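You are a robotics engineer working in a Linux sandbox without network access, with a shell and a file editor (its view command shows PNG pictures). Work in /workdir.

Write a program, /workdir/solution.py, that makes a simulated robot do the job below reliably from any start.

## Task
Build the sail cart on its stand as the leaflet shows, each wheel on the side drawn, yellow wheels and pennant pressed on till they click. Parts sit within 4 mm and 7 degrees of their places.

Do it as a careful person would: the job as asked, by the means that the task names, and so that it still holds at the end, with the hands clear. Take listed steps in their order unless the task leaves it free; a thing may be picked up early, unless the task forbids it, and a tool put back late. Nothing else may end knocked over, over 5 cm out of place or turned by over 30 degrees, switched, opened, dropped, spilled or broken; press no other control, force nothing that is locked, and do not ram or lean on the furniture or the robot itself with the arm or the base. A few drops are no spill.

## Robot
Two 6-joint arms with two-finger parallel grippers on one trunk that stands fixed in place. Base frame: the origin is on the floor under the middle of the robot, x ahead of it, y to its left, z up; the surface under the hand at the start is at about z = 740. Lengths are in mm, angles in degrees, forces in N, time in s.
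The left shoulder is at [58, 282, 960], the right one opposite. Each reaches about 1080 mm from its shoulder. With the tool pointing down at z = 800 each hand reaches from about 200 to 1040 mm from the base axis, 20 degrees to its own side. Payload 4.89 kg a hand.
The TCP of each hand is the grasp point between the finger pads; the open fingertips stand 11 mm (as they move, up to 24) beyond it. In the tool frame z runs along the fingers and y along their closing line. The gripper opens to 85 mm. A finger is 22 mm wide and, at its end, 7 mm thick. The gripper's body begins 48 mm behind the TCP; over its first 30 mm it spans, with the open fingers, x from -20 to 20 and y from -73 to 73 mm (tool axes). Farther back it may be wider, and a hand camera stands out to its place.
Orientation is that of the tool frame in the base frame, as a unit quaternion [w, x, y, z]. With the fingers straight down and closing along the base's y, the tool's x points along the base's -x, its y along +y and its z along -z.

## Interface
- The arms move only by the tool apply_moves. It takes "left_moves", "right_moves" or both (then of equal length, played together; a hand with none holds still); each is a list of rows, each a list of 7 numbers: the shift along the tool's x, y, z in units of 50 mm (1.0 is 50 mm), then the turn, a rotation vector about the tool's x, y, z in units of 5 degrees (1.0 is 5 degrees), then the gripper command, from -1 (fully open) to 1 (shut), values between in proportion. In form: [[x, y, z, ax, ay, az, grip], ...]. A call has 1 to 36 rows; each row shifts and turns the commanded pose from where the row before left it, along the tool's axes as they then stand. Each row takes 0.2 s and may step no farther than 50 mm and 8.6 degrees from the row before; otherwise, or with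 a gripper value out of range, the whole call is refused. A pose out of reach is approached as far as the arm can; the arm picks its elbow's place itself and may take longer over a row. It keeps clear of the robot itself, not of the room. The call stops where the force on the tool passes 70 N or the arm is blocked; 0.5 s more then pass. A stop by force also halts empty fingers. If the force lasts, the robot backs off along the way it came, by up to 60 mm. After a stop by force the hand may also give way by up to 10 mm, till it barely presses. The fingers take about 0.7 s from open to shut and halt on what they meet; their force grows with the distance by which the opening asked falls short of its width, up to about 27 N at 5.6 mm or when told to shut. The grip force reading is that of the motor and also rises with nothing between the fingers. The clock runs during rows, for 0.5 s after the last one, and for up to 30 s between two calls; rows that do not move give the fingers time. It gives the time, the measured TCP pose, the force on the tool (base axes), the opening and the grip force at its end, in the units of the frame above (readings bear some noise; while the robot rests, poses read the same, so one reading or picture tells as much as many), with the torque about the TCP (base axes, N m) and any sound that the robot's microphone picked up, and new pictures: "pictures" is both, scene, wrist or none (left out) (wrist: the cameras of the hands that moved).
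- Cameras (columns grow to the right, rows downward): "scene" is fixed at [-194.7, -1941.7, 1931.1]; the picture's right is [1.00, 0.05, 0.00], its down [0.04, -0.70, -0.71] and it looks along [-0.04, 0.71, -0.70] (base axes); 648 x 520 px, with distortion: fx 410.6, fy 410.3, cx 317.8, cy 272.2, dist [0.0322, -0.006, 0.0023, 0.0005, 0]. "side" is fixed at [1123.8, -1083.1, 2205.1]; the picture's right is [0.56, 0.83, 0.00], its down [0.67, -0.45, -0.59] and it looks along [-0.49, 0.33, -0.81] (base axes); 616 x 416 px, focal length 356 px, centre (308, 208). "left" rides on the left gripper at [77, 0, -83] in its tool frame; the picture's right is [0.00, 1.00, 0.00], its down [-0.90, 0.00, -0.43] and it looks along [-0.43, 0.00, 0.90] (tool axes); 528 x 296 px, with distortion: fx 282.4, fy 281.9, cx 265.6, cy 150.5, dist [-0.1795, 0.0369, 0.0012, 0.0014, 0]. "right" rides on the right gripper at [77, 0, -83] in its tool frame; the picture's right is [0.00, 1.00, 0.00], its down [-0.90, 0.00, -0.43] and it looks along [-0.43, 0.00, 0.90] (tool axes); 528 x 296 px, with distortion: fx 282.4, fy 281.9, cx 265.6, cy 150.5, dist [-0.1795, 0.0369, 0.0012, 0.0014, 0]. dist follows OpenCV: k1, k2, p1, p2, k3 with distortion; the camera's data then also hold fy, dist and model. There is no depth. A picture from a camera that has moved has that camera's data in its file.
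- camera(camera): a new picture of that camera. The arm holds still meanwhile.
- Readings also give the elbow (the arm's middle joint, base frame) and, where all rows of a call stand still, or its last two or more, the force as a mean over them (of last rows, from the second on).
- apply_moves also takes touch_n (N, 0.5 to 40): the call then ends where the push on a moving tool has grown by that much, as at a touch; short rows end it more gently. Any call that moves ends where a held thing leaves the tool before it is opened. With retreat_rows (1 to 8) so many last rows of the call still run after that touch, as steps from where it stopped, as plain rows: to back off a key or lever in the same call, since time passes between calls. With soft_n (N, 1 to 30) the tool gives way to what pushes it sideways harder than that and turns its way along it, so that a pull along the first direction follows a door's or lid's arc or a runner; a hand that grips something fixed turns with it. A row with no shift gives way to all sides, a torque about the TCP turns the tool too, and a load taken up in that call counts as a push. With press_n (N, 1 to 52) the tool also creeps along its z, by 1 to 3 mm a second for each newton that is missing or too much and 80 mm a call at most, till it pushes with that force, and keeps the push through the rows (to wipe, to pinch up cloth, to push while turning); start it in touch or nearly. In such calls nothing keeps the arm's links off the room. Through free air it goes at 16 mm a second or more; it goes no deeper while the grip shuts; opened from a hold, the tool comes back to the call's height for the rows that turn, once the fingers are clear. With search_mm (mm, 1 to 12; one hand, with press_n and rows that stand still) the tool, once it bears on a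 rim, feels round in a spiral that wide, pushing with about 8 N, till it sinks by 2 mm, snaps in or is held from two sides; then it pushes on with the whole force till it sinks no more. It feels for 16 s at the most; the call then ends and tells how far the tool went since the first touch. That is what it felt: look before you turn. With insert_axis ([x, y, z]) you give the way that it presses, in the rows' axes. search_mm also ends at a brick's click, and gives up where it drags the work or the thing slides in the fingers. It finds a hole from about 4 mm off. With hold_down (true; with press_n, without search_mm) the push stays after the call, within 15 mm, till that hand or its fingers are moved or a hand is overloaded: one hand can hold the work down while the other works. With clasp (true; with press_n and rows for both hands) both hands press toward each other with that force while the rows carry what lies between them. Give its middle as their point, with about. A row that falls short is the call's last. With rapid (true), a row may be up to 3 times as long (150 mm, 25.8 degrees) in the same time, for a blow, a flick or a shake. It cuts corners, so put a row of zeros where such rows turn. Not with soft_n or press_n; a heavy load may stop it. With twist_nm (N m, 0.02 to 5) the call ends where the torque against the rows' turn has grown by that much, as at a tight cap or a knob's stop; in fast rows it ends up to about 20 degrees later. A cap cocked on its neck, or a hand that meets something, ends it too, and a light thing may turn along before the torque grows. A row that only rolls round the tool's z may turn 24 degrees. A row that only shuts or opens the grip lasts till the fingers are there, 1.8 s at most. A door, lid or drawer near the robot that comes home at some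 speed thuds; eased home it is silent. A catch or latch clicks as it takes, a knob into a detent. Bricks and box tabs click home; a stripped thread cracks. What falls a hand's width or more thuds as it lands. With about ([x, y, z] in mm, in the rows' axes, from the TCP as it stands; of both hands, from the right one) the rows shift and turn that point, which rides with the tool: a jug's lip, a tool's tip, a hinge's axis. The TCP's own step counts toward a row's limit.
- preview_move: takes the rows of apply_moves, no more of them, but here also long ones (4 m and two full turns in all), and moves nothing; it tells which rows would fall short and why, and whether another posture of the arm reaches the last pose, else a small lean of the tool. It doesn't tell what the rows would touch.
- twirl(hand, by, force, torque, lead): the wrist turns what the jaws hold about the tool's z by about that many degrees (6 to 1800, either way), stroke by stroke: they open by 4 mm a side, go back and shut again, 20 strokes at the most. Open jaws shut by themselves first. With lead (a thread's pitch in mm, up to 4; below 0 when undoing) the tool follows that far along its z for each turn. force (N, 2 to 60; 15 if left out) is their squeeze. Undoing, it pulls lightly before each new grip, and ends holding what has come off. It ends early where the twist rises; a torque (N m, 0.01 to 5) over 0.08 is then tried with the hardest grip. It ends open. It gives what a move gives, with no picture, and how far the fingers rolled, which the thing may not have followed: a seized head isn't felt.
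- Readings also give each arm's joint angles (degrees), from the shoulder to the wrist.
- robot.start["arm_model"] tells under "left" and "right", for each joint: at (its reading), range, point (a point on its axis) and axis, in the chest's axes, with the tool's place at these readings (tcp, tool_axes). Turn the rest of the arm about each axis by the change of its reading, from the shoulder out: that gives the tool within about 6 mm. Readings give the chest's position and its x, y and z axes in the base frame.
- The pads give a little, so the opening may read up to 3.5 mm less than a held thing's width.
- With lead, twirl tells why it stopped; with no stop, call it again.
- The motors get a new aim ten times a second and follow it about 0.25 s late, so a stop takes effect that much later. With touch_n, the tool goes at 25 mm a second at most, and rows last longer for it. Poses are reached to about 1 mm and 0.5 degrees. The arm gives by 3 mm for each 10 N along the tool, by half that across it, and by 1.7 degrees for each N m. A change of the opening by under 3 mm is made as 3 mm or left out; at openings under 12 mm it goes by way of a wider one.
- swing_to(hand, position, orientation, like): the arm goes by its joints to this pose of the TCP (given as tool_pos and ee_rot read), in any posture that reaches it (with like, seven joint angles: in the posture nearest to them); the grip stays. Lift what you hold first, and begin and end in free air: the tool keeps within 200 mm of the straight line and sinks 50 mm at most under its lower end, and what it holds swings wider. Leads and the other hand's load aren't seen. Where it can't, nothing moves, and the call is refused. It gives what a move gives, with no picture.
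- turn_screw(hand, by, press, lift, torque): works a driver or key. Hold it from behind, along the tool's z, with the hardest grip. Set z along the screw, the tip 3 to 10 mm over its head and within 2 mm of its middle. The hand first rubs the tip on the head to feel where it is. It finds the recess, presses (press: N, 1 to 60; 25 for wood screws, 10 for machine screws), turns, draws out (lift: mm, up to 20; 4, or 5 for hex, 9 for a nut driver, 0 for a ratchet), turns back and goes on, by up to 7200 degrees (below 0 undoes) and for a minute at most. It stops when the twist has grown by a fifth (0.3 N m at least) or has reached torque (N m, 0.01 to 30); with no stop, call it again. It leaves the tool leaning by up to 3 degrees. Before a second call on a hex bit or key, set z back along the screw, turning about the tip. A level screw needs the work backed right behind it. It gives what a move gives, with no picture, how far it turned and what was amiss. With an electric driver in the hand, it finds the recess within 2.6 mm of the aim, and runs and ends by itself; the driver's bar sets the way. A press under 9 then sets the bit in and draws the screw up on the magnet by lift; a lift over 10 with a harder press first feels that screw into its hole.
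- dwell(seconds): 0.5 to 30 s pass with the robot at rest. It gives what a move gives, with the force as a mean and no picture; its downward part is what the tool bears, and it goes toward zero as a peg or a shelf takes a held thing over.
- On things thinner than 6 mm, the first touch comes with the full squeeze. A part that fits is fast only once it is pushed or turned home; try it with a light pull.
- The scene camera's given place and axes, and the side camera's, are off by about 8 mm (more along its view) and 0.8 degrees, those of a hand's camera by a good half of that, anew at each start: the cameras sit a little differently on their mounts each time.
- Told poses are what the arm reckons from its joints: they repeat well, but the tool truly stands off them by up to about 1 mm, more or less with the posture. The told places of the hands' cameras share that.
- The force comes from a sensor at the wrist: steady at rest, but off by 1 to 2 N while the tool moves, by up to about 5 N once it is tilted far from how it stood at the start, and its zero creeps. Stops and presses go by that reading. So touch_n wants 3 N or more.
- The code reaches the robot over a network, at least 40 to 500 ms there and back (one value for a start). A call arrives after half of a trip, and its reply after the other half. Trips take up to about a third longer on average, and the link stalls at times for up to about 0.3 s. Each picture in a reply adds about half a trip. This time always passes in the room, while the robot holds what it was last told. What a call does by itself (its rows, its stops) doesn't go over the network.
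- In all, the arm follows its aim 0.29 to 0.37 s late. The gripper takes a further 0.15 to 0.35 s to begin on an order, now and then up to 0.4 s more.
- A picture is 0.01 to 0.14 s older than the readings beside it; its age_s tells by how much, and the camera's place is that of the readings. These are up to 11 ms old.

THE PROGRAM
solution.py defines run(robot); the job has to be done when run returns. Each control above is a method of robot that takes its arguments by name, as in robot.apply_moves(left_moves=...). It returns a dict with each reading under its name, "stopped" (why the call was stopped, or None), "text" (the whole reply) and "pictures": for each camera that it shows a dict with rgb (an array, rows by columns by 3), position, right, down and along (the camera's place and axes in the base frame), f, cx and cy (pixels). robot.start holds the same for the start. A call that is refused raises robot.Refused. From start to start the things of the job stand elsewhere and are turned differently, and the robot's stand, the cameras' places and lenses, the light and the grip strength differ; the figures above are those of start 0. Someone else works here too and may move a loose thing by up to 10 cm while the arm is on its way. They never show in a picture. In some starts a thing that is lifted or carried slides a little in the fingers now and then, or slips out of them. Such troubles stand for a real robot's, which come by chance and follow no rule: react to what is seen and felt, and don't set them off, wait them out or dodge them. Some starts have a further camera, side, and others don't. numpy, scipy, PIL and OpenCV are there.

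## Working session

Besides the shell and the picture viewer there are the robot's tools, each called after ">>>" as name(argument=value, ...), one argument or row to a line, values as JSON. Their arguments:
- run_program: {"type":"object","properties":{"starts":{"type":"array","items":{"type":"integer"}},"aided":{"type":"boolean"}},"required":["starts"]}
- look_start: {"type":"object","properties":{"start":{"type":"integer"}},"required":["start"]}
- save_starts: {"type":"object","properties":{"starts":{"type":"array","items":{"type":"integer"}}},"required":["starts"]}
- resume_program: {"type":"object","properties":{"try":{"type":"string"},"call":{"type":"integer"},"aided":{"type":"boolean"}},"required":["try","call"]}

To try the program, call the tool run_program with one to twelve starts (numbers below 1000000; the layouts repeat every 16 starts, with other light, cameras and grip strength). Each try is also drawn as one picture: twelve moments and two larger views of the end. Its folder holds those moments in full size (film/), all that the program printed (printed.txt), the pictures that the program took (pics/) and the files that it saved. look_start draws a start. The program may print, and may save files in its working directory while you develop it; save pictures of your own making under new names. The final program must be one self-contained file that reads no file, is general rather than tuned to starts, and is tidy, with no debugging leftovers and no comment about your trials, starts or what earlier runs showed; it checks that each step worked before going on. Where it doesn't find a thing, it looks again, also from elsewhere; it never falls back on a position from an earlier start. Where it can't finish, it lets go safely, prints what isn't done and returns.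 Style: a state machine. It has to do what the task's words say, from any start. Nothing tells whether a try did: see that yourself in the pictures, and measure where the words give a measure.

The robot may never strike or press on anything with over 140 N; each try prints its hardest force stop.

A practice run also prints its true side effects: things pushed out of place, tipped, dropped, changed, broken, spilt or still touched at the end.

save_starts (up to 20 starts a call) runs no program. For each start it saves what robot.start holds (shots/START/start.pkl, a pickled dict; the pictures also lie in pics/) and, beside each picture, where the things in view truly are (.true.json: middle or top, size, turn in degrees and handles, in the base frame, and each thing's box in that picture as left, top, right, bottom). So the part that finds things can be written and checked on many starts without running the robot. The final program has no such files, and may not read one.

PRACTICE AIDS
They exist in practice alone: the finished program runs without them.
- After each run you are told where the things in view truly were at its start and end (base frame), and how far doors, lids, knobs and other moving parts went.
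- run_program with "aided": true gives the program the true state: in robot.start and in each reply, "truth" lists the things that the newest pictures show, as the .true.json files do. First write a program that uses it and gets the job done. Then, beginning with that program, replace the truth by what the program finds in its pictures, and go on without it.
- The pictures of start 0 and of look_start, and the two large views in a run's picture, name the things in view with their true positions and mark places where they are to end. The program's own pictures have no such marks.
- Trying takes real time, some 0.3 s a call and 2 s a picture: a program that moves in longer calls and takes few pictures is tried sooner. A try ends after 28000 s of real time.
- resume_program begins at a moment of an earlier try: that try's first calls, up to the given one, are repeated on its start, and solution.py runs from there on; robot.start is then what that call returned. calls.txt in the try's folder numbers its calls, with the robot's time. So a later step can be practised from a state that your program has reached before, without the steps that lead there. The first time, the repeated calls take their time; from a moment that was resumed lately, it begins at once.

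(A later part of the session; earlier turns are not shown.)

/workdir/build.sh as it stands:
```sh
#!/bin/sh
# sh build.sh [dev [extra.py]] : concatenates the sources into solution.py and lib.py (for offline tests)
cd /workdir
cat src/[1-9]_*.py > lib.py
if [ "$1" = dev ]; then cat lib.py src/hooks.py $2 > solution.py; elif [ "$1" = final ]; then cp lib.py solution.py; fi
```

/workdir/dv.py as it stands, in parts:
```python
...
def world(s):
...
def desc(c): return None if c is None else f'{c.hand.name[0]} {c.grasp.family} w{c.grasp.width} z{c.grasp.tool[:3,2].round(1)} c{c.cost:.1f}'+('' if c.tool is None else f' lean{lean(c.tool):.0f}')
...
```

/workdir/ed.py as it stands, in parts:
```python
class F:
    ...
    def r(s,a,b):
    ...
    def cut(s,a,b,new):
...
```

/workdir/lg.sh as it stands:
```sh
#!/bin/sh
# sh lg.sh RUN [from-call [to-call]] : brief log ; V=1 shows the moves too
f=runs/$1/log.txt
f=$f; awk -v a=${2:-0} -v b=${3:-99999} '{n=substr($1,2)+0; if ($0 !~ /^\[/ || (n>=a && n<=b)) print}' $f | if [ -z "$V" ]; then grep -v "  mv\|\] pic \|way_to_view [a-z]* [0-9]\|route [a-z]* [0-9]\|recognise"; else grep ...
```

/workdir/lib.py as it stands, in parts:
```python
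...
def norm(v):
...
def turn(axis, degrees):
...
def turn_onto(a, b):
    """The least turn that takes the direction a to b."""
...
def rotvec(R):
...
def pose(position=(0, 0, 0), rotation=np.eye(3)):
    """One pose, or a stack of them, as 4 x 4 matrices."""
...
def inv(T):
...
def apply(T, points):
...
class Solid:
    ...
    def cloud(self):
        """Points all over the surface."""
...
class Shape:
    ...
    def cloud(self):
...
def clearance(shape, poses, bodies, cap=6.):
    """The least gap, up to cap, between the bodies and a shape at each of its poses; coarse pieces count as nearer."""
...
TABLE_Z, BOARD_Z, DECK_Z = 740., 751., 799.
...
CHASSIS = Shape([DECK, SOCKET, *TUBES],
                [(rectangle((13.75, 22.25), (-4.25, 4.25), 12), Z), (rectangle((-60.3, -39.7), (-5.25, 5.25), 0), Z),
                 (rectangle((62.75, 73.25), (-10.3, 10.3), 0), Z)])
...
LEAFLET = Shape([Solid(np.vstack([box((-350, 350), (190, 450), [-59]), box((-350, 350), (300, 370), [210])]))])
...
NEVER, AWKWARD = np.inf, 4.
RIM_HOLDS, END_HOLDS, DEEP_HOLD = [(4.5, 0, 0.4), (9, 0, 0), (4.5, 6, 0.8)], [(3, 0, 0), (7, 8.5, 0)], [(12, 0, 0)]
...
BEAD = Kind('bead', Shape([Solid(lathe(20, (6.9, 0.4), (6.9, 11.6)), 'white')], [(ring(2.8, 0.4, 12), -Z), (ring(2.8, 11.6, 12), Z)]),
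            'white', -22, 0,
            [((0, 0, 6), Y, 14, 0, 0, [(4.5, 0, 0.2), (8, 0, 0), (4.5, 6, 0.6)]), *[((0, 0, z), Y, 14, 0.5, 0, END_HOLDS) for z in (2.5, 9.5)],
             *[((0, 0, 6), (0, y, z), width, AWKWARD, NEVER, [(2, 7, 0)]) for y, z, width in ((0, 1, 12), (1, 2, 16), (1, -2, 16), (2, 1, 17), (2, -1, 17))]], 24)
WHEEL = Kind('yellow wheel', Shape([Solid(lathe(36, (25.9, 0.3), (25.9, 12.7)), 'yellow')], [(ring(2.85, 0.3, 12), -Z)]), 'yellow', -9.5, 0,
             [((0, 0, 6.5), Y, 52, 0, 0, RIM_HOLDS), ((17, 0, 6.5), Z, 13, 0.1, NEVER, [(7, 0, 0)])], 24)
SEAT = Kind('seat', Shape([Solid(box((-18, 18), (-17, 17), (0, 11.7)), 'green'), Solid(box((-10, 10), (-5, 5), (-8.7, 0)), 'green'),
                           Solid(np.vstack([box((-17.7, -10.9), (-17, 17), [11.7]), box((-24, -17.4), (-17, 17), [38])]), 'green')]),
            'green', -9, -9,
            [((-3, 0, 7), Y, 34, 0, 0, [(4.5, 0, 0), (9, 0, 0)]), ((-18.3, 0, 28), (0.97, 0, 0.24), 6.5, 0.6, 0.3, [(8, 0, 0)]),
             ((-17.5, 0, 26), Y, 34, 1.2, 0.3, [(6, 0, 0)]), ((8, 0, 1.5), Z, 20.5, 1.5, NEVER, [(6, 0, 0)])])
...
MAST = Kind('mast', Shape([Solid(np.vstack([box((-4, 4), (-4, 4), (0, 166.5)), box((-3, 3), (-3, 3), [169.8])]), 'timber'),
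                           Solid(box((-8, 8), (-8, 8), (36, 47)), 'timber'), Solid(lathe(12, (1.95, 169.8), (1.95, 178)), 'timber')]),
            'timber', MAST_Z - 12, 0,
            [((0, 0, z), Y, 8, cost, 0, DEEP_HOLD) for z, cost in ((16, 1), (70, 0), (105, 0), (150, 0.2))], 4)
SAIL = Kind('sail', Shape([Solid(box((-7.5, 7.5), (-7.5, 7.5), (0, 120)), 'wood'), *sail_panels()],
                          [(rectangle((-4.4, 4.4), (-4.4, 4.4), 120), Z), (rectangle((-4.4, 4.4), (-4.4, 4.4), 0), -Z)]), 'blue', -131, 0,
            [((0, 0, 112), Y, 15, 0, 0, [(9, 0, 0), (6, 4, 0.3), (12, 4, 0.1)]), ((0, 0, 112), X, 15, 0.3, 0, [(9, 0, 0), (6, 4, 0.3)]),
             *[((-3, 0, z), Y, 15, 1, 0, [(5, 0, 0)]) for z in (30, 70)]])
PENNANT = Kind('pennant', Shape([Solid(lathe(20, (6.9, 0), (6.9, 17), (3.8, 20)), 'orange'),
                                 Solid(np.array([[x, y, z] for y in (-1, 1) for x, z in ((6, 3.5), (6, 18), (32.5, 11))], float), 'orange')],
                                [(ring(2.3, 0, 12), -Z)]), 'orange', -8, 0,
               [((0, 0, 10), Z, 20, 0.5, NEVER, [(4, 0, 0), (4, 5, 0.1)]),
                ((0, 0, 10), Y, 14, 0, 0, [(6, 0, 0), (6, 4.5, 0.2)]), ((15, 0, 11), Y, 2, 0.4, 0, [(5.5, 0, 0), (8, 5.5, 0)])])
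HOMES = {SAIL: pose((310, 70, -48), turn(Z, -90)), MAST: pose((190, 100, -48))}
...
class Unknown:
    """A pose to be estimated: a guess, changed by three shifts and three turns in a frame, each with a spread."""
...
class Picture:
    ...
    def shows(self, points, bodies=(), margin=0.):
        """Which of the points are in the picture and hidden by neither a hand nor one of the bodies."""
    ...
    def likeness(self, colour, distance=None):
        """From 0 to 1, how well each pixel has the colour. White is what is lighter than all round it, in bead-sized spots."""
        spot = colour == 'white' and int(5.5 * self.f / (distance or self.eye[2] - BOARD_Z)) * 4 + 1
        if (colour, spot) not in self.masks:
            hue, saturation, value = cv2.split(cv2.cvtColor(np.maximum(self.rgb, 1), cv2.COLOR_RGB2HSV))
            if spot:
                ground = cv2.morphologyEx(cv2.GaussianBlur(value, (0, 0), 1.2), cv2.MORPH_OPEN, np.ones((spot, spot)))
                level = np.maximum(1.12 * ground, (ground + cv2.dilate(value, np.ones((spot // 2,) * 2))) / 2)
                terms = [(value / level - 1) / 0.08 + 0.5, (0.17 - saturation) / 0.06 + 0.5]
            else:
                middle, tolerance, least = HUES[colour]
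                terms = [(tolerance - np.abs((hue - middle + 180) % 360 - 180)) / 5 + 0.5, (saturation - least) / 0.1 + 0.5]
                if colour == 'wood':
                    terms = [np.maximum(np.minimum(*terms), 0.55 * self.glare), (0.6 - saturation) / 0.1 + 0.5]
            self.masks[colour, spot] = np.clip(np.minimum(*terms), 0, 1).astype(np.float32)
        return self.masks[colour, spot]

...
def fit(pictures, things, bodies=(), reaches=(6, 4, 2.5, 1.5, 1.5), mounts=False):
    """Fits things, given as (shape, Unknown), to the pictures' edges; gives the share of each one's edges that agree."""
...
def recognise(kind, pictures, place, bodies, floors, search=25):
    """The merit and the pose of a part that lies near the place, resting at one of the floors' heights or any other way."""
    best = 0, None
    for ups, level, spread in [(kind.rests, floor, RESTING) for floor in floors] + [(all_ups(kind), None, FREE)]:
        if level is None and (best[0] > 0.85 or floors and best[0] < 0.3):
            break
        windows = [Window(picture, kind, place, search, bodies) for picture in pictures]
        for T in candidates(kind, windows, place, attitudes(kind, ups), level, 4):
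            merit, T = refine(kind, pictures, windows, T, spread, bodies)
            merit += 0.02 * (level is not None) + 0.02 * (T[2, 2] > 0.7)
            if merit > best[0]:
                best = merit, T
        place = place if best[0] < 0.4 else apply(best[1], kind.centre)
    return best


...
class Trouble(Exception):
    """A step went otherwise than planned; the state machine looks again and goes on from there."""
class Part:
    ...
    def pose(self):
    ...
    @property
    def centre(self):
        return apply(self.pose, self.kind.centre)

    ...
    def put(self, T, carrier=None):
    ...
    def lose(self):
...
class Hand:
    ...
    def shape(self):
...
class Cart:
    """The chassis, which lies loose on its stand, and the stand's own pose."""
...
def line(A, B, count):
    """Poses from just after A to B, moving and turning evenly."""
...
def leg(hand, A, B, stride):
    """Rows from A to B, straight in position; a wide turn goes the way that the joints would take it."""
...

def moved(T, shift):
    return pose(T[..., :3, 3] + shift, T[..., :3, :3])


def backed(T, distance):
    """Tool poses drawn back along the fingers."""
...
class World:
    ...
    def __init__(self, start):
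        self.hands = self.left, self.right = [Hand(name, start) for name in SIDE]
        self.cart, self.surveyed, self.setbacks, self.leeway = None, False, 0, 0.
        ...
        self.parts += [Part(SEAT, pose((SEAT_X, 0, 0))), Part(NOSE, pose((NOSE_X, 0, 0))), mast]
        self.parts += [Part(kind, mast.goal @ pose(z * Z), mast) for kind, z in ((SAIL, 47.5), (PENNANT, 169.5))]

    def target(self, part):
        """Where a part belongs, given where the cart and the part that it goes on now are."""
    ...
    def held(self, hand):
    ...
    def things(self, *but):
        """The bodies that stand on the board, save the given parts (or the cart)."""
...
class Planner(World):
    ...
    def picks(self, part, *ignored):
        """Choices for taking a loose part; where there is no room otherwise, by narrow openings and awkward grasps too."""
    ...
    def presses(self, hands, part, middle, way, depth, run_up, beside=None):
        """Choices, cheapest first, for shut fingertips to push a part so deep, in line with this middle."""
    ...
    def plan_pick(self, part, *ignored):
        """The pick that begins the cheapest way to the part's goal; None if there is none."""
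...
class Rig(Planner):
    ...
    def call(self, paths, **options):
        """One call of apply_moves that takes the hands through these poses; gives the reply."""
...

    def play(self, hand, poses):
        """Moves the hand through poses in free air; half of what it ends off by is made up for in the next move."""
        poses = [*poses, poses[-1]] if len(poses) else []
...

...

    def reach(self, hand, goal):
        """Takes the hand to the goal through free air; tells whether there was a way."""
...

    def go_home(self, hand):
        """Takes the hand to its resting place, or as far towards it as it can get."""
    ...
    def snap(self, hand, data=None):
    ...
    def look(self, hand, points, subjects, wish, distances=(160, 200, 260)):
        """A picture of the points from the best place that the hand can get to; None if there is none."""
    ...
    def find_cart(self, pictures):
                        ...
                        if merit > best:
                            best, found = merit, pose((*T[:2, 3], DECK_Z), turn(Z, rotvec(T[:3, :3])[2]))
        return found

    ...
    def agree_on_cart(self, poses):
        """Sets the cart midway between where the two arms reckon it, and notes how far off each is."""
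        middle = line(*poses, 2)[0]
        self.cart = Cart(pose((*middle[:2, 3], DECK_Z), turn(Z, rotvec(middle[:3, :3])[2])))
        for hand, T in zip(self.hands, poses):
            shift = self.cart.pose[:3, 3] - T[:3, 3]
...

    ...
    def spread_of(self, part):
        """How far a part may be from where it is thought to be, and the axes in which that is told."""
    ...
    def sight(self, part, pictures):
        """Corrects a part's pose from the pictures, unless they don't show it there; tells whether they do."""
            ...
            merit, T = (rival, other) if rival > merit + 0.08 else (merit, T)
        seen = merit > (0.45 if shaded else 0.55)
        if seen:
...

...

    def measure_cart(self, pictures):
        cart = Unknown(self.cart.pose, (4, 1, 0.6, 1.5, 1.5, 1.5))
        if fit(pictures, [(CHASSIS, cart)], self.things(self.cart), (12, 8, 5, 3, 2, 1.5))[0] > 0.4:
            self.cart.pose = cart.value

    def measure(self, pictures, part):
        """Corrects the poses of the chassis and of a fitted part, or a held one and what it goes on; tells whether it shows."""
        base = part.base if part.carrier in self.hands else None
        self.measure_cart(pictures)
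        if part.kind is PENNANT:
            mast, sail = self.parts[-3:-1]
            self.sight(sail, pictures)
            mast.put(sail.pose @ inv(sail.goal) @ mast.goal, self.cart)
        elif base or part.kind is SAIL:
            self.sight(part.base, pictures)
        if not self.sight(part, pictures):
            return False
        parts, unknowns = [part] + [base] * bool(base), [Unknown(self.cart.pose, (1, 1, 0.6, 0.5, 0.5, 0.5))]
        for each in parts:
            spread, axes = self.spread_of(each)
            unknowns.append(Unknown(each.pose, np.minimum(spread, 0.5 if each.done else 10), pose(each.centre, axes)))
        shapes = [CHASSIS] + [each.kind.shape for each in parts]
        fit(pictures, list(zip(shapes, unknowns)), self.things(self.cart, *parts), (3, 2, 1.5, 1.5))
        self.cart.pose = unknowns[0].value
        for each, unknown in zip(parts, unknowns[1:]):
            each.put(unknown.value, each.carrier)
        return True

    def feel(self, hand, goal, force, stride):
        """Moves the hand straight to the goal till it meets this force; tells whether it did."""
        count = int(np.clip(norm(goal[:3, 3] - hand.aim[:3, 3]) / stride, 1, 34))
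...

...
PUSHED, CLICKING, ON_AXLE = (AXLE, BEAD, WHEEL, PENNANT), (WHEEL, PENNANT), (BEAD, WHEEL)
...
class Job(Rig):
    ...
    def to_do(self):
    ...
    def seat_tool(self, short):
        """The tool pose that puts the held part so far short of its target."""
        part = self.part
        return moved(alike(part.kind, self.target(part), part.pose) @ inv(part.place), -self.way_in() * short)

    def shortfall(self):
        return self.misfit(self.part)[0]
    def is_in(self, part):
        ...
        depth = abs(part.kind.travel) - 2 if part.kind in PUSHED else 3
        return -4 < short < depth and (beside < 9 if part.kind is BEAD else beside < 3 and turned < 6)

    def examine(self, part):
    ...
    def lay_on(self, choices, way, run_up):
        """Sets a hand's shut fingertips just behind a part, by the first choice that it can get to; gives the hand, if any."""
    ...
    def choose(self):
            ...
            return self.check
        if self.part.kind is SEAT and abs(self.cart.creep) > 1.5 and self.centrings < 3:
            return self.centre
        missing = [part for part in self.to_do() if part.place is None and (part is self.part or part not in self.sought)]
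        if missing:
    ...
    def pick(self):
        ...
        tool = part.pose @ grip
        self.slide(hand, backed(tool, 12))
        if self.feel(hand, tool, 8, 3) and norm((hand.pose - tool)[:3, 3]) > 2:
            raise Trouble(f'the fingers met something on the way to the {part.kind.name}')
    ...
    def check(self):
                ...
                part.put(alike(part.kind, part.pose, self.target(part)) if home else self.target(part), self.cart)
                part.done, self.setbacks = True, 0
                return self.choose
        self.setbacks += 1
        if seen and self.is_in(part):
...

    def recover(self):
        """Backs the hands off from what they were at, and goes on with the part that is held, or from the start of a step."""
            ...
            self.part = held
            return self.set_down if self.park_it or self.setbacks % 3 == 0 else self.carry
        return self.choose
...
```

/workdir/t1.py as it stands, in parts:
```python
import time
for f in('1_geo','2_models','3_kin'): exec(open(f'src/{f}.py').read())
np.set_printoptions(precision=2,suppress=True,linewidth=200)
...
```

```bash
cd /workdir && cat ed.py && python3 - <<'E'
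from ed import F
F('2_models').r("""[((0, 0, z), Y, 8, cost, 0, DEEP_HOLD) for z, cost in ((16, 1), (70, 0), (105, 0), (150, 0.2))], 4)""",
"""[((0, 0, z), Y, 8, cost, 0, [*DEEP_HOLD, (4, 0, 1.5)]) for z, cost in ((16, 1), (70, 0), (105, 0), (150, 0.2))], 4)""").w()
F('4_vision').r("""                if colour == 'wood':
                    terms = [np.maximum(np.minimum(*terms), 0.55 * self.glare), (0.6 - saturation) / 0.1 + 0.5]
""","""                if colour in ('wood', 'timber'):
                    terms = [np.maximum(np.minimum(*terms), 0.55 * self.glare), (0.6 - saturation * (colour == 'wood')) / 0.1 + 0.5]
""").r("""            if merit > best[0]:
                best = merit, T
        place""","""            sunk = floors and apply(T, kind.shape.points)[:, 2].min() < min(floors) - 4
            if merit > best[0] and not sunk:
                best = merit, T
        place""").w()
F('5_world').r("((SAIL, 47.5), (PENNANT, 169.5))","((SAIL, 48.2), (PENNANT, 169.5))").r("""def moved(T, shift):""","""def level(T):
    \"\"\"A pose of the chassis, laid flat on the stand.\"\"\"
    return pose((*T[:2, 3], DECK_Z), turn(Z, rotvec(T[:3, :3])[2]))


def moved(T, shift):""").w()
f=F('7_rig')
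f.cut("    def play(self, hand, poses):","    def reach(",'''    def play(self, hand, poses, **options):
        """Moves the hand through poses in free air; half of what it ends off by is made up for in the next move."""
        poses, off = [*poses, poses[-1]] if len(poses) else [], 0
        for i in range(0, len(poses), 36):
            stopped = self.call({hand: poses[i:i + 36]}, **options)['stopped']
            off = norm((hand.pose - hand.aim)[:3, 3])
            if stopped or off > (8 if i + 36 >= len(poses) else 15):
                hand.aim = hand.pose
                raise Trouble(stopped or f'the {hand.name} hand fell short')
        hand.aim = hand.pose if off > 3 else line(hand.aim, hand.pose, 2)[0]

    def slide(self, hand, goal, stride=15., **options):
        """Moves the hand straight to the goal."""
        self.play(hand, leg(hand, hand.aim, goal, stride), **options)

''')
f.r("best, found = merit, pose((*T[:2, 3], DECK_Z), turn(Z, rotvec(T[:3, :3])[2]))","best, found = merit, level(T)")
f.r("""        middle = line(*poses, 2)[0]
        self.cart = Cart(pose((*middle[:2, 3], DECK_Z), turn(Z, rotvec(middle[:3, :3])[2])))
""","""        self.cart = Cart(level(line(*poses, 2)[0]))
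""")
f.r("seen = merit > (0.45 if shaded else 0.55)","seen = merit > (0.43 if shaded or kind is MAST else 0.55)")
f.cut("    def measure_cart(self","    def feel(",'''    def measure_cart(self, pictures):
        cart = Unknown(level(self.cart.pose), (4, 1, 0.6, 1, 1, 1.5))
        if fit(pictures, [(CHASSIS, cart)], self.things(self.cart), (12, 8, 5, 3, 2, 1.5))[0] > 0.4:
            self.cart.pose = cart.value

    def measure(self, pictures, part):
        """Corrects the poses of a fitted part, or a held one and what it goes on, and of the chassis; tells whether it shows."""
        base, aloft = part.base if part.carrier in self.hands else None, part.kind in (SAIL, PENNANT)
        if not aloft:
            self.measure_cart(pictures)
        if part.kind is PENNANT:
            mast, sail = self.parts[-3:-1]
            self.sight(sail, pictures)
            mast.put(sail.pose @ inv(sail.goal) @ mast.goal, self.cart)
        elif base:
            self.sight(base, pictures)
        if not self.sight(part, pictures):
            return False
        parts, unknowns = [part] + [base] * bool(base), [Unknown(self.cart.pose, (1, 1, 0.6, 0.5, 0.5, 0.5))]
        for each in parts:
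            spread, axes = self.spread_of(each)
            unknowns.append(Unknown(each.pose, np.minimum(spread, 0.5 if each.done else 10), pose(each.centre, axes)))
        shapes = [CHASSIS] + [each.kind.shape for each in parts]
        fit(pictures, list(zip(shapes, unknowns)), self.things(self.cart, *parts), (3, 2, 1.5, 1.5))
        self.cart.pose = self.cart.pose if aloft else unknowns[0].value
        for each, unknown in zip(parts, unknowns[1:]):
            each.put(unknown.value, each.carrier)
        return True

''')
f.w()
f=F('8_job')
f.r("""        return -4 < short < depth and (beside < 9 if part.kind is BEAD else beside < 3 and turned < 6)
""","""        play, slant = {BEAD: (9, 180), WHEEL: (3, 6)}.get(part.kind, (6, 12))
        return -4 < short < depth and beside < play and turned < slant
""")
f.r("""        if self.part.kind is SEAT and abs(self.cart.creep) > 1.5 and self.centrings < 3:
            return self.centre
""","")
f.r("""        part = self.part
        for hand in self.hands:
            self.go_home(hand)
        for way, length, choices in islice""","""        part, self.setbacks = self.part, self.setbacks + 1
        for hand in self.hands:
            self.go_home(hand)
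        for way, length, choices in islice""")
f.r("        self.slide(hand, backed(tool, 12))\n","        self.slide(hand, backed(tool, 12), 6, touch_n=10)\n")
f.r("""                part.done, self.setbacks = True, 0
                return self.choose
""","""                part.done, self.setbacks = True, 0
                return self.review if part.kind in CLICKING and all(each.kind is not WHEEL for each in self.to_do()) else self.choose
""")
f.cut("    def centre(self):","    def recover(",'''    def review(self):
        """Looks whether the chassis still lies in the middle of its stand, on which it creeps as parts are pressed on."""
        cart = self.cart
        picture = self.look(self.worker, apply(cart.pose, CHASSIS.cloud[::90]), [cart], lambda views: 6 * views[:, 2, 2])
        self.measure_cart([picture] if picture else [self.snap(self.worker)])
        return self.centre if abs(cart.creep) > (1.5 if self.to_do() else 2.5) and self.centrings < 5 else self.choose

    def centre(self):
        """Pushes the chassis back to the middle of its stand."""
        cart, self.centrings = self.cart, self.centrings + 1
        way, length = -np.sign(cart.creep) * cart.pose[:3, 0], abs(cart.creep)
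        for hand in self.hands:
            self.go_home(hand)
        hand = self.lay_on(self.presses(self.hands, cart, apply(cart.pose, -6 * Z), way, length, 14), way, 14)
        if not hand:
            return self.choose
        self.feel(hand, moved(hand.aim, way * (length + 2)), 6, 1.3)
        cart.pose, self.worker = moved(cart.pose, way * length), hand
        self.slide(hand, hand.refuge)
        return self.review

''')
f.r("return self.set_down if self.park_it or self.setbacks % 3 == 0 else self.carry","return self.set_down if self.park_it or self.setbacks % (6 if held.kind in HOMES else 3) == 0 else self.carry")
f.w()
E
sh build.sh && cat > t18.py <<'E'
# Monte Carlo: which resting poses on open board have no plan
from dv import *
import sys
s,n=int(sys.argv[1]),int(sys.argv[2])
for idx in map(int,sys.argv[3:]):
    w=world(s); rng=np.random.default_rng(1)
    for i,p in enumerate(w.parts):
        if i<idx: p.put(w.target(p),w.cart); p.done=True
        elif p.kind not in HOMES: p.lose()
    p=w.parts[idx]; k=p.kind; t=time.time()
    for up in k.rests:
        res=[]
        while len(res)<n:
            R=turn(Z,rng.uniform(0,360))@turn_onto(up,Z); xy=rng.uniform((-330,-120),(330,120))
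            h=((k.centre-k.shape.points)@R[2]).max()
            T=w.cart.stand@pose(np.r_[xy,-48+h+0.3]-R@k.centre,R)
            if clearance(k.shape,T[None],w.things(p),20)[0]<19: continue
            p.put(T); w.leeway=np.clip(apply(inv(w.cart.stand), p.points)[:, 1].max() + 20 - LEAFLET.low[1], 0, 60)
            c=w.plan_pick(p); res.append('%.1f'%c.cost if c else 'PICK' if w.picks(p) else 'NONE')
        print(k.name,up.round(2),res,'%.0fs'%(time.time()-t),flush=True)
E
(python3 t18.py 0 4 8 9 1 > v/o1.txt & python3 t18.py 3 3 10 6 7 5 3 > v/o2.txt; wait); cat v/o1.txt v/o2.txt
```

```text
class F:
    def __init__(s,n): s.p=f'/workdir/src/{n}.py'; s.s=open(s.p).read()
    def r(s,a,b):
        assert s.s.count(a)==1,(s.p,s.s.count(a),a); s.s=s.s.replace(a,b); return s
    def cut(s,a,b,new):
        i=s.s.index(a); j=s.s.index(b,i) if b else len(s.s); s.s=s.s[:i]+new+s.s[j:]; return s
    def w(s): open(s.p,'w').write(s.s)
mast [0. 0. 1.] ['0.4', '0.4', '0.4', '0.4'] 2s
mast [-0.    1.   -0.03] ['1.5', '1.5', '1.5', '1.5'] 5s
mast [ 1.    0.   -0.03] ['1.5', '1.5', '1.5', '1.5'] 8s
mast [-0.   -1.   -0.03] ['1.5', '1.5', '2.5', '1.5'] 11s
mast [-1.   -0.   -0.03] ['1.5', '1.5', '1.5', '1.5'] 13s
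mast [-0.  0. -1.] ['0.4', '0.4', '0.4', '0.4'] 15s
sail [0. 0. 1.] ['0.0', '0.0', '0.0', '0.0'] 3s
sail [-1. -0. -0.] ['1.0', '1.0', '1.0', '1.0'] 5s
sail [ 1. -0. -0.] ['0.4', '0.4', '0.4', '0.4'] 8s
sail [-0. -0. -1.] ['NONE', 'NONE', 'NONE', 'NONE'] 9s
axle [0. 0. 1.] ['0.1', '0.1', '0.1', '0.1'] 5s
axle [ 0.97  0.   -0.25] ['1.2', '0.3', '0.3', '0.3'] 11s
axle [1. 0. 0.] ['1.0', '0.5', '0.5', '0.5'] 19s
axle [ 0.  0. -1.] ['1.1', '1.2', '1.1', '1.1'] 26s
pennant [0. 0. 1.] ['0.0', '0.0', '0.0'] 2s
pennant [-0.18  0.98  0.  ] ['1.1', '1.1', '1.1'] 3s
pennant [-0.18 -0.98  0.  ] ['1.1', 'NONE', '1.1'] 5s
pennant [ 0.16 -0.99 -0.  ] ['PICK', 'PICK', 'PICK'] 8s
pennant [0.16 0.99 0.  ] ['PICK', 'PICK', 'PICK'] 12s
pennant [ 0.45 -0.89 -0.  ] ['PICK', 'PICK', 'PICK'] 16s
pennant [0.45 0.89 0.  ] ['PICK', 'PICK', 'PICK'] 19s
pennant [-0.26  0.64 -0.72] ['NONE', 'NONE', 'NONE'] 20s
pennant [-0.26 -0.64 -0.72] ['NONE', 'NONE', 'NONE'] 21s
pennant [ 0. -0. -1.] ['0.2', 'PICK', '0.2'] 24s
pennant [-0.3  -0.05 -0.95] ['0.2', 'PICK', '0.2'] 26s
pennant [ 0.71 -0.71  0.  ] ['2.0', '2.2', 'PICK'] 28s
pennant [ 0.71  0.71 -0.  ] ['PICK', 'PICK', 'PICK'] 31s
pennant [-0.29 -0.29 -0.91] ['NONE', 'NONE', 'NONE'] 33s
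pennant [-0.29  0.29 -0.91] ['NONE', 'NONE', 'NONE'] 34s
pennant [ 0.89 -0.45  0.  ] ['0.7', 'PICK', '0.7'] 36s
pennant [ 0.89  0.45 -0.  ] ['0.7', '0.7', '0.7'] 37s
pennant [ 0.11 -0.69 -0.72] ['NONE', 'NONE', 'NONE'] 38s
pennant [ 0.11  0.69 -0.72] ['NONE', 'NONE', 'NONE'] 40s
pennant [ 0.99 -0.16 -0.  ] ['PICK', '0.4', '0.4'] 42s
pennant [0.99 0.16 0.  ] ['0.4', '0.4', 'PICK'] 45s
pennant [ 0.49  0.49 -0.72] ['2.2', '2.2', '2.2'] 48s
pennant [ 0.49 -0.49 -0.72] ['2.2', 'NONE', '2.2'] 51s
pennant [ 0.69  0.11 -0.72] ['1.3', '1.3', '1.2'] 55s
pennant [-0.39  0.06  0.92] ['0.1', '0.1', '0.1'] 55s
pennant [-0.39 -0.2   0.9 ] ['0.9', '0.9', '1.2'] 56s
pennant [-0.39  0.39  0.84] ['NONE', 'NONE', 'NONE'] 57s
seat [0. 0. 1.] ['0.3', '0.3', '0.3'] 3s
seat [ 0.99 -0.    0.16] ['0.0', '0.0', '0.0'] 6s
seat [-0.6  0.  -0.8] ['0.0', '0.0', '0.0'] 8s
seat [0.74 0.   0.68] ['3.1', '1.1', '3.2'] 10s
seat [ 0.  1. -0.] ['1.5', '2.8', '2.8'] 12s
seat [ 0. -1.  0.] ['2.6', '2.6', '2.6'] 13s
seat [-0.    0.59  0.81] ['1.8', '1.8', '1.8'] 14s
seat [-0.   -0.59  0.81] ['1.8', '1.8', '1.8'] 15s
seat [-1.  0. -0.] ['0.1', '3.9', '3.9'] 18s
seat [-0.74  0.    0.68] ['1.5', '1.4', '1.1'] 19s
nose [0. 0. 1.] ['0.0', '0.0', '0.0'] 1s
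nose [-0.45  0.   -0.89] ['0.1', '0.1', '0.1'] 5s
nose [ 0. -0. -1.] ['3.1', '0.0', '3.1'] 8s
nose [-0.29  0.    0.96] ['0.0', '0.1', '0.1'] 10s
nose [-0.33 -0.61  0.72] ['NONE', 'NONE', 'NONE'] 11s
nose [-0.33  0.61  0.72] ['NONE', 'NONE', 'NONE'] 12s
nose [-0.47  0.88  0.  ] ['1.1', '1.1', '1.1'] 14s
nose [-0.47 -0.88  0.  ] ['1.1', 'NONE', '1.1'] 17s
nose [-0. -1.  0.] ['3.0', '3.0', '3.0'] 19s
nose [0. 1. 0.] ['3.0', '3.0', '3.1'] 20s
nose [1. 0. 0.] ['1.0', '1.0', '1.0'] 22s
yellow wheel [0. 0. 1.] ['0.9', '0.9', '0.9'] 6s
yellow wheel [ 0.  0. -1.] ['0.9', '0.9', '0.9'] 12s
yellow wheel [1. 0. 0.] ['0.3', '0.0', '0.0'] 17s
bead [0. 0. 1.] ['0.5', '0.5', '0.5'] 17s
bead [ 0.  0. -1.] ['0.5', '0.5', '0.5'] 33s
bead [ 1.  0. -0.] ['2.0', '2.0', '2.0'] 45s
```

```bash
cd /workdir && python3 - <<'E'
from ed import F
F('2_models').r("""((0, 0, -5), Y, 20, 1.5, NEVER, [(3, 0, 0), (8, 8, 0)])])""","""((0, 0, -5), Y, 20, 1.5, NEVER, [(3, 0, 0), (8, 8, 0)]),
             *[((-4, 0, 9), (0, 38, z), 42, AWKWARD, NEVER, [(6, 0, 0)]) for z in (-18, 18)]])""").w()
E
sh build.sh; sed -i "s/else 'NONE')/else 'NONE%s'%xy.round())/" t18.py; (python3 t18.py 3 3 7 > v/o1.txt & python3 t18.py 3 3 10 > v/o2.txt; wait); cat v/o1.txt; head -3 v/o2.txt
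cat > t19.py <<'E'
from dv import *
for s in (0,3,5,9):
    w=world(s)
    for p in w.parts: p.put(w.target(p),w.cart); p.done=True
    for sg in 1,-1:
        way=sg*w.cart.pose[:3,0]
        print(s,sg,[desc(c) for c in w.presses(w.hands,w.cart,apply(w.cart.pose,-6*Z),way,3,14)[:3]])
E
python3 t19.py
```

```text
nose [0. 0. 1.] ['0.0', '0.0', '0.0'] 2s
nose [-0.45  0.   -0.89] ['0.1', '0.1', '0.1'] 7s
nose [ 0. -0. -1.] ['3.1', '0.0', '3.1'] 9s
nose [-0.29  0.    0.96] ['0.0', '0.1', '0.1'] 11s
nose [-0.33 -0.61  0.72] ['4.2', '4.1', '4.1'] 15s
nose [-0.33  0.61  0.72] ['4.1', '4.1', '4.1'] 18s
nose [-0.47  0.88  0.  ] ['1.1', '1.1', '1.1'] 22s
nose [-0.47 -0.88  0.  ] ['1.1', 'NONE[-123.   18.]', '1.1'] 24s
nose [-0. -1.  0.] ['3.0', '3.0', '3.0'] 26s
nose [0. 1. 0.] ['3.0', '3.0', '3.1'] 27s
nose [1. 0. 0.] ['1.0', '1.0', '1.0'] 29s
pennant [0. 0. 1.] ['0.0', '0.0', '0.0'] 2s
pennant [-0.18  0.98  0.  ] ['1.1', '1.1', '1.1'] 3s
pennant [-0.18 -0.98  0.  ] ['1.1', 'NONE[ 7. 61.]', '1.1'] 5s
0 1 ['l -45 w0 z[-0.7  0.   0.7] c0.6 lean45', 'l 45 w0 z[0.7 0.  0.7] c0.6 lean45', 'l -75 w0 z[-1.   0.   0.3] c0.6 lean15']
0 -1 []
3 1 ['l -45 w0 z[-0.7  0.   0.7] c0.6 lean45', 'l 45 w0 z[0.7 0.  0.7] c0.6 lean45', 'l -75 w0 z[-1.   0.   0.3] c0.6 lean15']
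3 -1 []
5 1 ['l -45 w0 z[-0.7  0.   0.7] c0.6 lean45', 'l 45 w0 z[0.7 0.  0.7] c0.6 lean45', 'l -75 w0 z[-1.   0.   0.3] c0.6 lean15']
5 -1 []
9 1 ['l -45 w0 z[-0.7  0.   0.7] c0.6 lean45', 'l 45 w0 z[0.7 0.  0.7] c0.6 lean45', 'l -75 w0 z[-1.   0.   0.3] c0.6 lean15']
9 -1 []
```

```bash
cd /workdir && python3 - <<'E'
from ed import F
F('8_job').r("""        hand = self.lay_on(self.presses(self.hands, cart, apply(cart.pose, -6 * Z), way, length, 14), way, 14)
""","""        middle, corner = apply(cart.pose, [(0, 0, -6), (0, 21, -6)])
        choices = self.presses(self.hands, cart, middle, way, length, 14) or self.presses(self.hands, cart, corner, way, length, 14)
        hand = self.lay_on(choices, way, 14)
""").w()
E
sh build.sh; sed -i 's/-6\*Z/(0,21,-6)/' t19.py; python3 t19.py; V=1 W=200 sh lg.sh 015_start21 | grep -B32 -A3 "has shifted" | cut -c1-170 | head -90
```

```text
0 1 ['l -45 w0 z[-0.7  0.   0.7] c0.6 lean45', 'l 45 w0 z[0.7 0.  0.7] c0.6 lean45', 'l -75 w0 z[-1.   0.   0.3] c0.6 lean15']
0 -1 ['l 90 w0 z[ 0. -1.  0.] c0.5 lean0', 'r 90 w0 z[ 0. -1.  0.] c0.5 lean0', 'l -90 w0 z[0. 1. 0.] c0.6 lean0']
3 1 ['l -45 w0 z[-0.7  0.   0.7] c0.6 lean45', 'l 45 w0 z[0.7 0.  0.7] c0.6 lean45', 'l -75 w0 z[-1.   0.   0.3] c0.6 lean15']
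3 -1 ['l 90 w0 z[ 0. -1.  0.] c0.5 lean0', 'r 90 w0 z[ 0. -1.  0.] c0.5 lean0', 'l -90 w0 z[0. 1. 0.] c0.6 lean0']
5 1 ['l -45 w0 z[-0.7  0.   0.7] c0.6 lean45', 'l 45 w0 z[0.7 0.  0.7] c0.6 lean45', 'l -75 w0 z[-1.   0.   0.3] c0.6 lean15']
5 -1 ['l 90 w0 z[ 0. -1.  0.] c0.5 lean0', 'r 90 w0 z[ 0. -1.  0.] c0.5 lean0', 'l -90 w0 z[0. 1. 0.] c0.6 lean0']
9 1 ['l -45 w0 z[-0.7  0.   0.7] c0.6 lean45', 'l 45 w0 z[0.7 0.  0.7] c0.6 lean45', 'l -75 w0 z[-1.   0.   0.3] c0.6 lean15']
9 -1 ['l 90 w0 z[ 0. -1.  0.] c0.5 lean0', 'r 90 w0 z[ 0. -1.  0.] c0.5 lean0', 'l -90 w0 z[0. 1. 0.] c0.7 lean0']
[299] pic 63 left
[299] relocate bead 0.86 [887.9 275.2 750.9] z[-0. -0.01 1. ] x[ 1. -0.03 0. ] (0.1s)
[299] moved [-0.28 0.18 0.1 ] [ 0.2 -0.1 -0. ] [62, 63]
[299] STATE plan bead#3
[299] plan_pick bead l (2, 3, 0) w14 z[ 0. 0. -1.] c0.5 lean1 (4.9s)
[299] STATE pick bead#3
[300] mv l 1 [874.58 261.73 823.11] err [-0.13 0.2 -0.58] 0.1 F [-1. 1.4 0.1] op 28.1
[302] mv l 21 [887.18 274.43 819.11] err [-0.47 -0.04 -0.72] 0.2 F [ 0.2 -0.1 0.7] op 28.1
[303] pic 64 left
[303] still_there bead True (0.0s)
[303] relocate bead 0.89 [887.9 275.1 750.9] z[-0.01 -0.01 1. ] x[ 1. -0.03 0.01] (0.1s)
[303] moved [-0.03 -0.12 -0.02] [ 0.14 -0.28 -0. ] [64, 62, 63]
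[304] mv l 3 [887.48 274.53 793.71] err [-0.07 0. -0.11] 0.1 F [0.9 0.1 0.5] op 28.1
[305] mv l 4 {'touch_n': 8} [887.38 274.53 781.61] err [-0.28 -0.15 -0.21] 0.1 F [ 1.1 -0.7 0.8] op 28.1
[306] mv l 1 [887.38 274.53 781.61] err [-0.28 -0.15 -0.21] 0.1 F [ 1.3 -0.1 0.8] op 13.2
[307] mv l 4 [887.68 274.83 801.31] err [ 0.02 0.15 -0.51] 0.1 F [ 0.4 0.4 -0.1] op 13.2
[307] STATE carry bead#3
[307] plan_carry bead ('l (2, 3, 0) w14 z[ 0. -0. -1.] c0.0 lean1', 'r (1, 7, 8.5) w14 z[-1. 0. -0.] c0.5 lean1') (3.5s)
[309] mv l 10 [780.48 212.43 813.51] err [0.07 0.26 0.53] 0.3 F [ 2.9 -1.3 -1.5] op 13.2
[309] STATE hand_over bead#3
[310] mv r 1 [ 340.02 -398.83 1201.48] err [-0.14 0.49 0.79] 0.1 F [ 0.3 0.3 -0.4] op 84.8
[311] pic 65 left
[313] mv r 20 [738.62 170.17 847.88] err [-0.86 -0. -0.49] 0.2 F [ 1.7 1.5 -1.3] op 84.8
[314] pic 66 right
[314] relocate bead 0.67 [773. 192.3 794.1] z[0.22 0.71 0.67] x[ 0.89 -0.43 0.17] (0.5s)
[314] moved [ 1.15 -1.05 -2.02] [ 0.82 -1.26 0. ] [65, 66]
[315] mv r 1 [738.72 170.07 847.98] err [-0.33 -0.1 -0.15] 0.1 F [ 1.8 1.5 -1.3] op 24.0
[317] mv r 25 [762.12 150.97 830.58] err [-0.44 0.15 0.39] 0.3 F [-0.1 2. -0.9] op 24.0
[318] pic 67 right
[319] pic 68 left
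[319] relocate bead 0.66 [772.8 192.4 794.1] z[0.24 0.7 0.67] x[ 0.88 -0.44 0.15] (0.7s)
[319] moved [ 0.22 0.11 -0.1 ] [0.44 1.49 0.03] [67, 68, 66]
[319] TROUBLE the bead has shifted in the hand
[319] STATE recover bead#3
[320] mv r 2 [762.12 150.97 830.68] err [-0.22 0.08 0.3 ] 0.1 F [-0.1 2.3 -0.9] op 24.0
[320] STATE carry bead#3
--
[335] pic 70 left
[335] relocate bead 0.81 [715.9 195. 750.9] z[-0. 0. 1.] x[ 0.86 -0.5 0.01] (0.1s)
[335] moved [ 0.7 0.33 -0.77] [-0.3 -0.34 0. ] [69, 70]
[335] STATE plan bead#3
[335] plan_pick bead l (2, 3, 0) w14 z[ 0. 0. -1.] c0.5 lean0 (5.9s)
[335] STATE pick bead#3
[336] mv l 1 [713.18 230.13 817.71] err [ 0.14 -0.13 -0.14] 0.2 F [ 5. -1.8 -2.2] op 28.4
[338] mv l 10 [715.68 195.13 820.71] err [ 0.08 -0.16 0.85] 0.2 F [0.4 0.9 0.1] op 28.4
[339] pic 71 left
[339] still_there bead True (0.0s)
[339] relocate bead 0.81 [716.1 194.9 750.6] z[-0.01 0.01 1. ] x[ 0.87 -0.5 0.01] (0.1s)
[339] moved [ 0.23 -0.05 -0.25] [-0.32 -0.25 -0. ] [71, 69, 70]
[340] mv l 3 [715.68 195.13 793.11] err [-0.08 -0.22 -0.5 ] 0.3 F [ 1.1 -0.2 0.1] op 28.4
[341] mv l 4 {'touch_n': 8} [715.78 195.03 781.51] err [-0.07 -0.2 -0.1 ] 0.3 F [ 0.5 -0.7 0.8] op 28.4
[342] mv l 1 [715.78 195.13 781.61] err [-0.07 -0.1 0. ] 0.4 F [0.4 0.1 0.6] op 13.2
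[343] mv l 4 [715.88 195.33 802.11] err [0.03 0.1 0.5 ] 0.4 F [ 1.1 -0.1 0. ] op 13.2
[343] STATE carry bead#3
[343] plan_carry bead ('l (2, 3, 0) w14 z[ 0. -0. -1.] c0.0 lean1', 'r (2, 7, 8.5) w14 z[1. 0. 0.] c0.6 lean15') (3.3s)
[345] mv l 11 [780.78 212.13 813.81] err [ 0.18 -0.05 0.61] 0.3 F [ 3.2 -1.6 -1.9] op 13.2
[345] STATE hand_over bead#3
[346] mv r 1 [ 341.82 -400.83 1199.18] err [ 0.96 -0.36 -0.41] 0.2 F [ 0.4 0.2 -0.9] op 85.2
[347] pic 72 left
[349] mv r 20 [752.72 145.97 836.78] err [-0.36 0.12 -0.98] 0.3 F [ 0.5 1. -0.8] op 85.2
[350] pic 73 right
[350] relocate bead 0.61 [773.7 191.4 795. ] z[0.25 0.73 0.64] x[ 0.49 -0.66 0.57] (0.4s)
[350] moved [-1.24 -0.03 -1.89] [-0.21 -4.24 -0.01] [72, 73]
[351] mv r 1 [752.82 145.77 836.78] err [-0.08 -0.14 -0.49] 0.1 F [ 0.7 1.2 -0.7] op 24.4
[353] mv r 5 [758.82 152.57 833.18] err [ 0.55 -0.77 0.15] 0.4 F [ 0.5 1.4 -1.6] op 24.4
[354] pic 74 right
[355] pic 75 left
[355] relocate bead 0.66 [773.8 191.2 795. ] z[0.25 0.73 0.63] x[ 0.49 -0.66 0.57] (0.5s)
[355] moved [ 0.19 0.02 -0.24] [-0.41 -0.18 -0.03] [74, 75, 73]
[355] TROUBLE the bead has shifted in the hand
[355] STATE recover bead#3
[356] mv r 2 [758.72 152.57 833.18] err [ 0.17 -0.38 0.07] 0.2 F [ 0.6 1.3 -1. ] op 24.4
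[356] STATE set_down bead#3
```

```bash
cd /workdir && sh build.sh dev && python3 -c "import solution"
```

```text
(no output)
```

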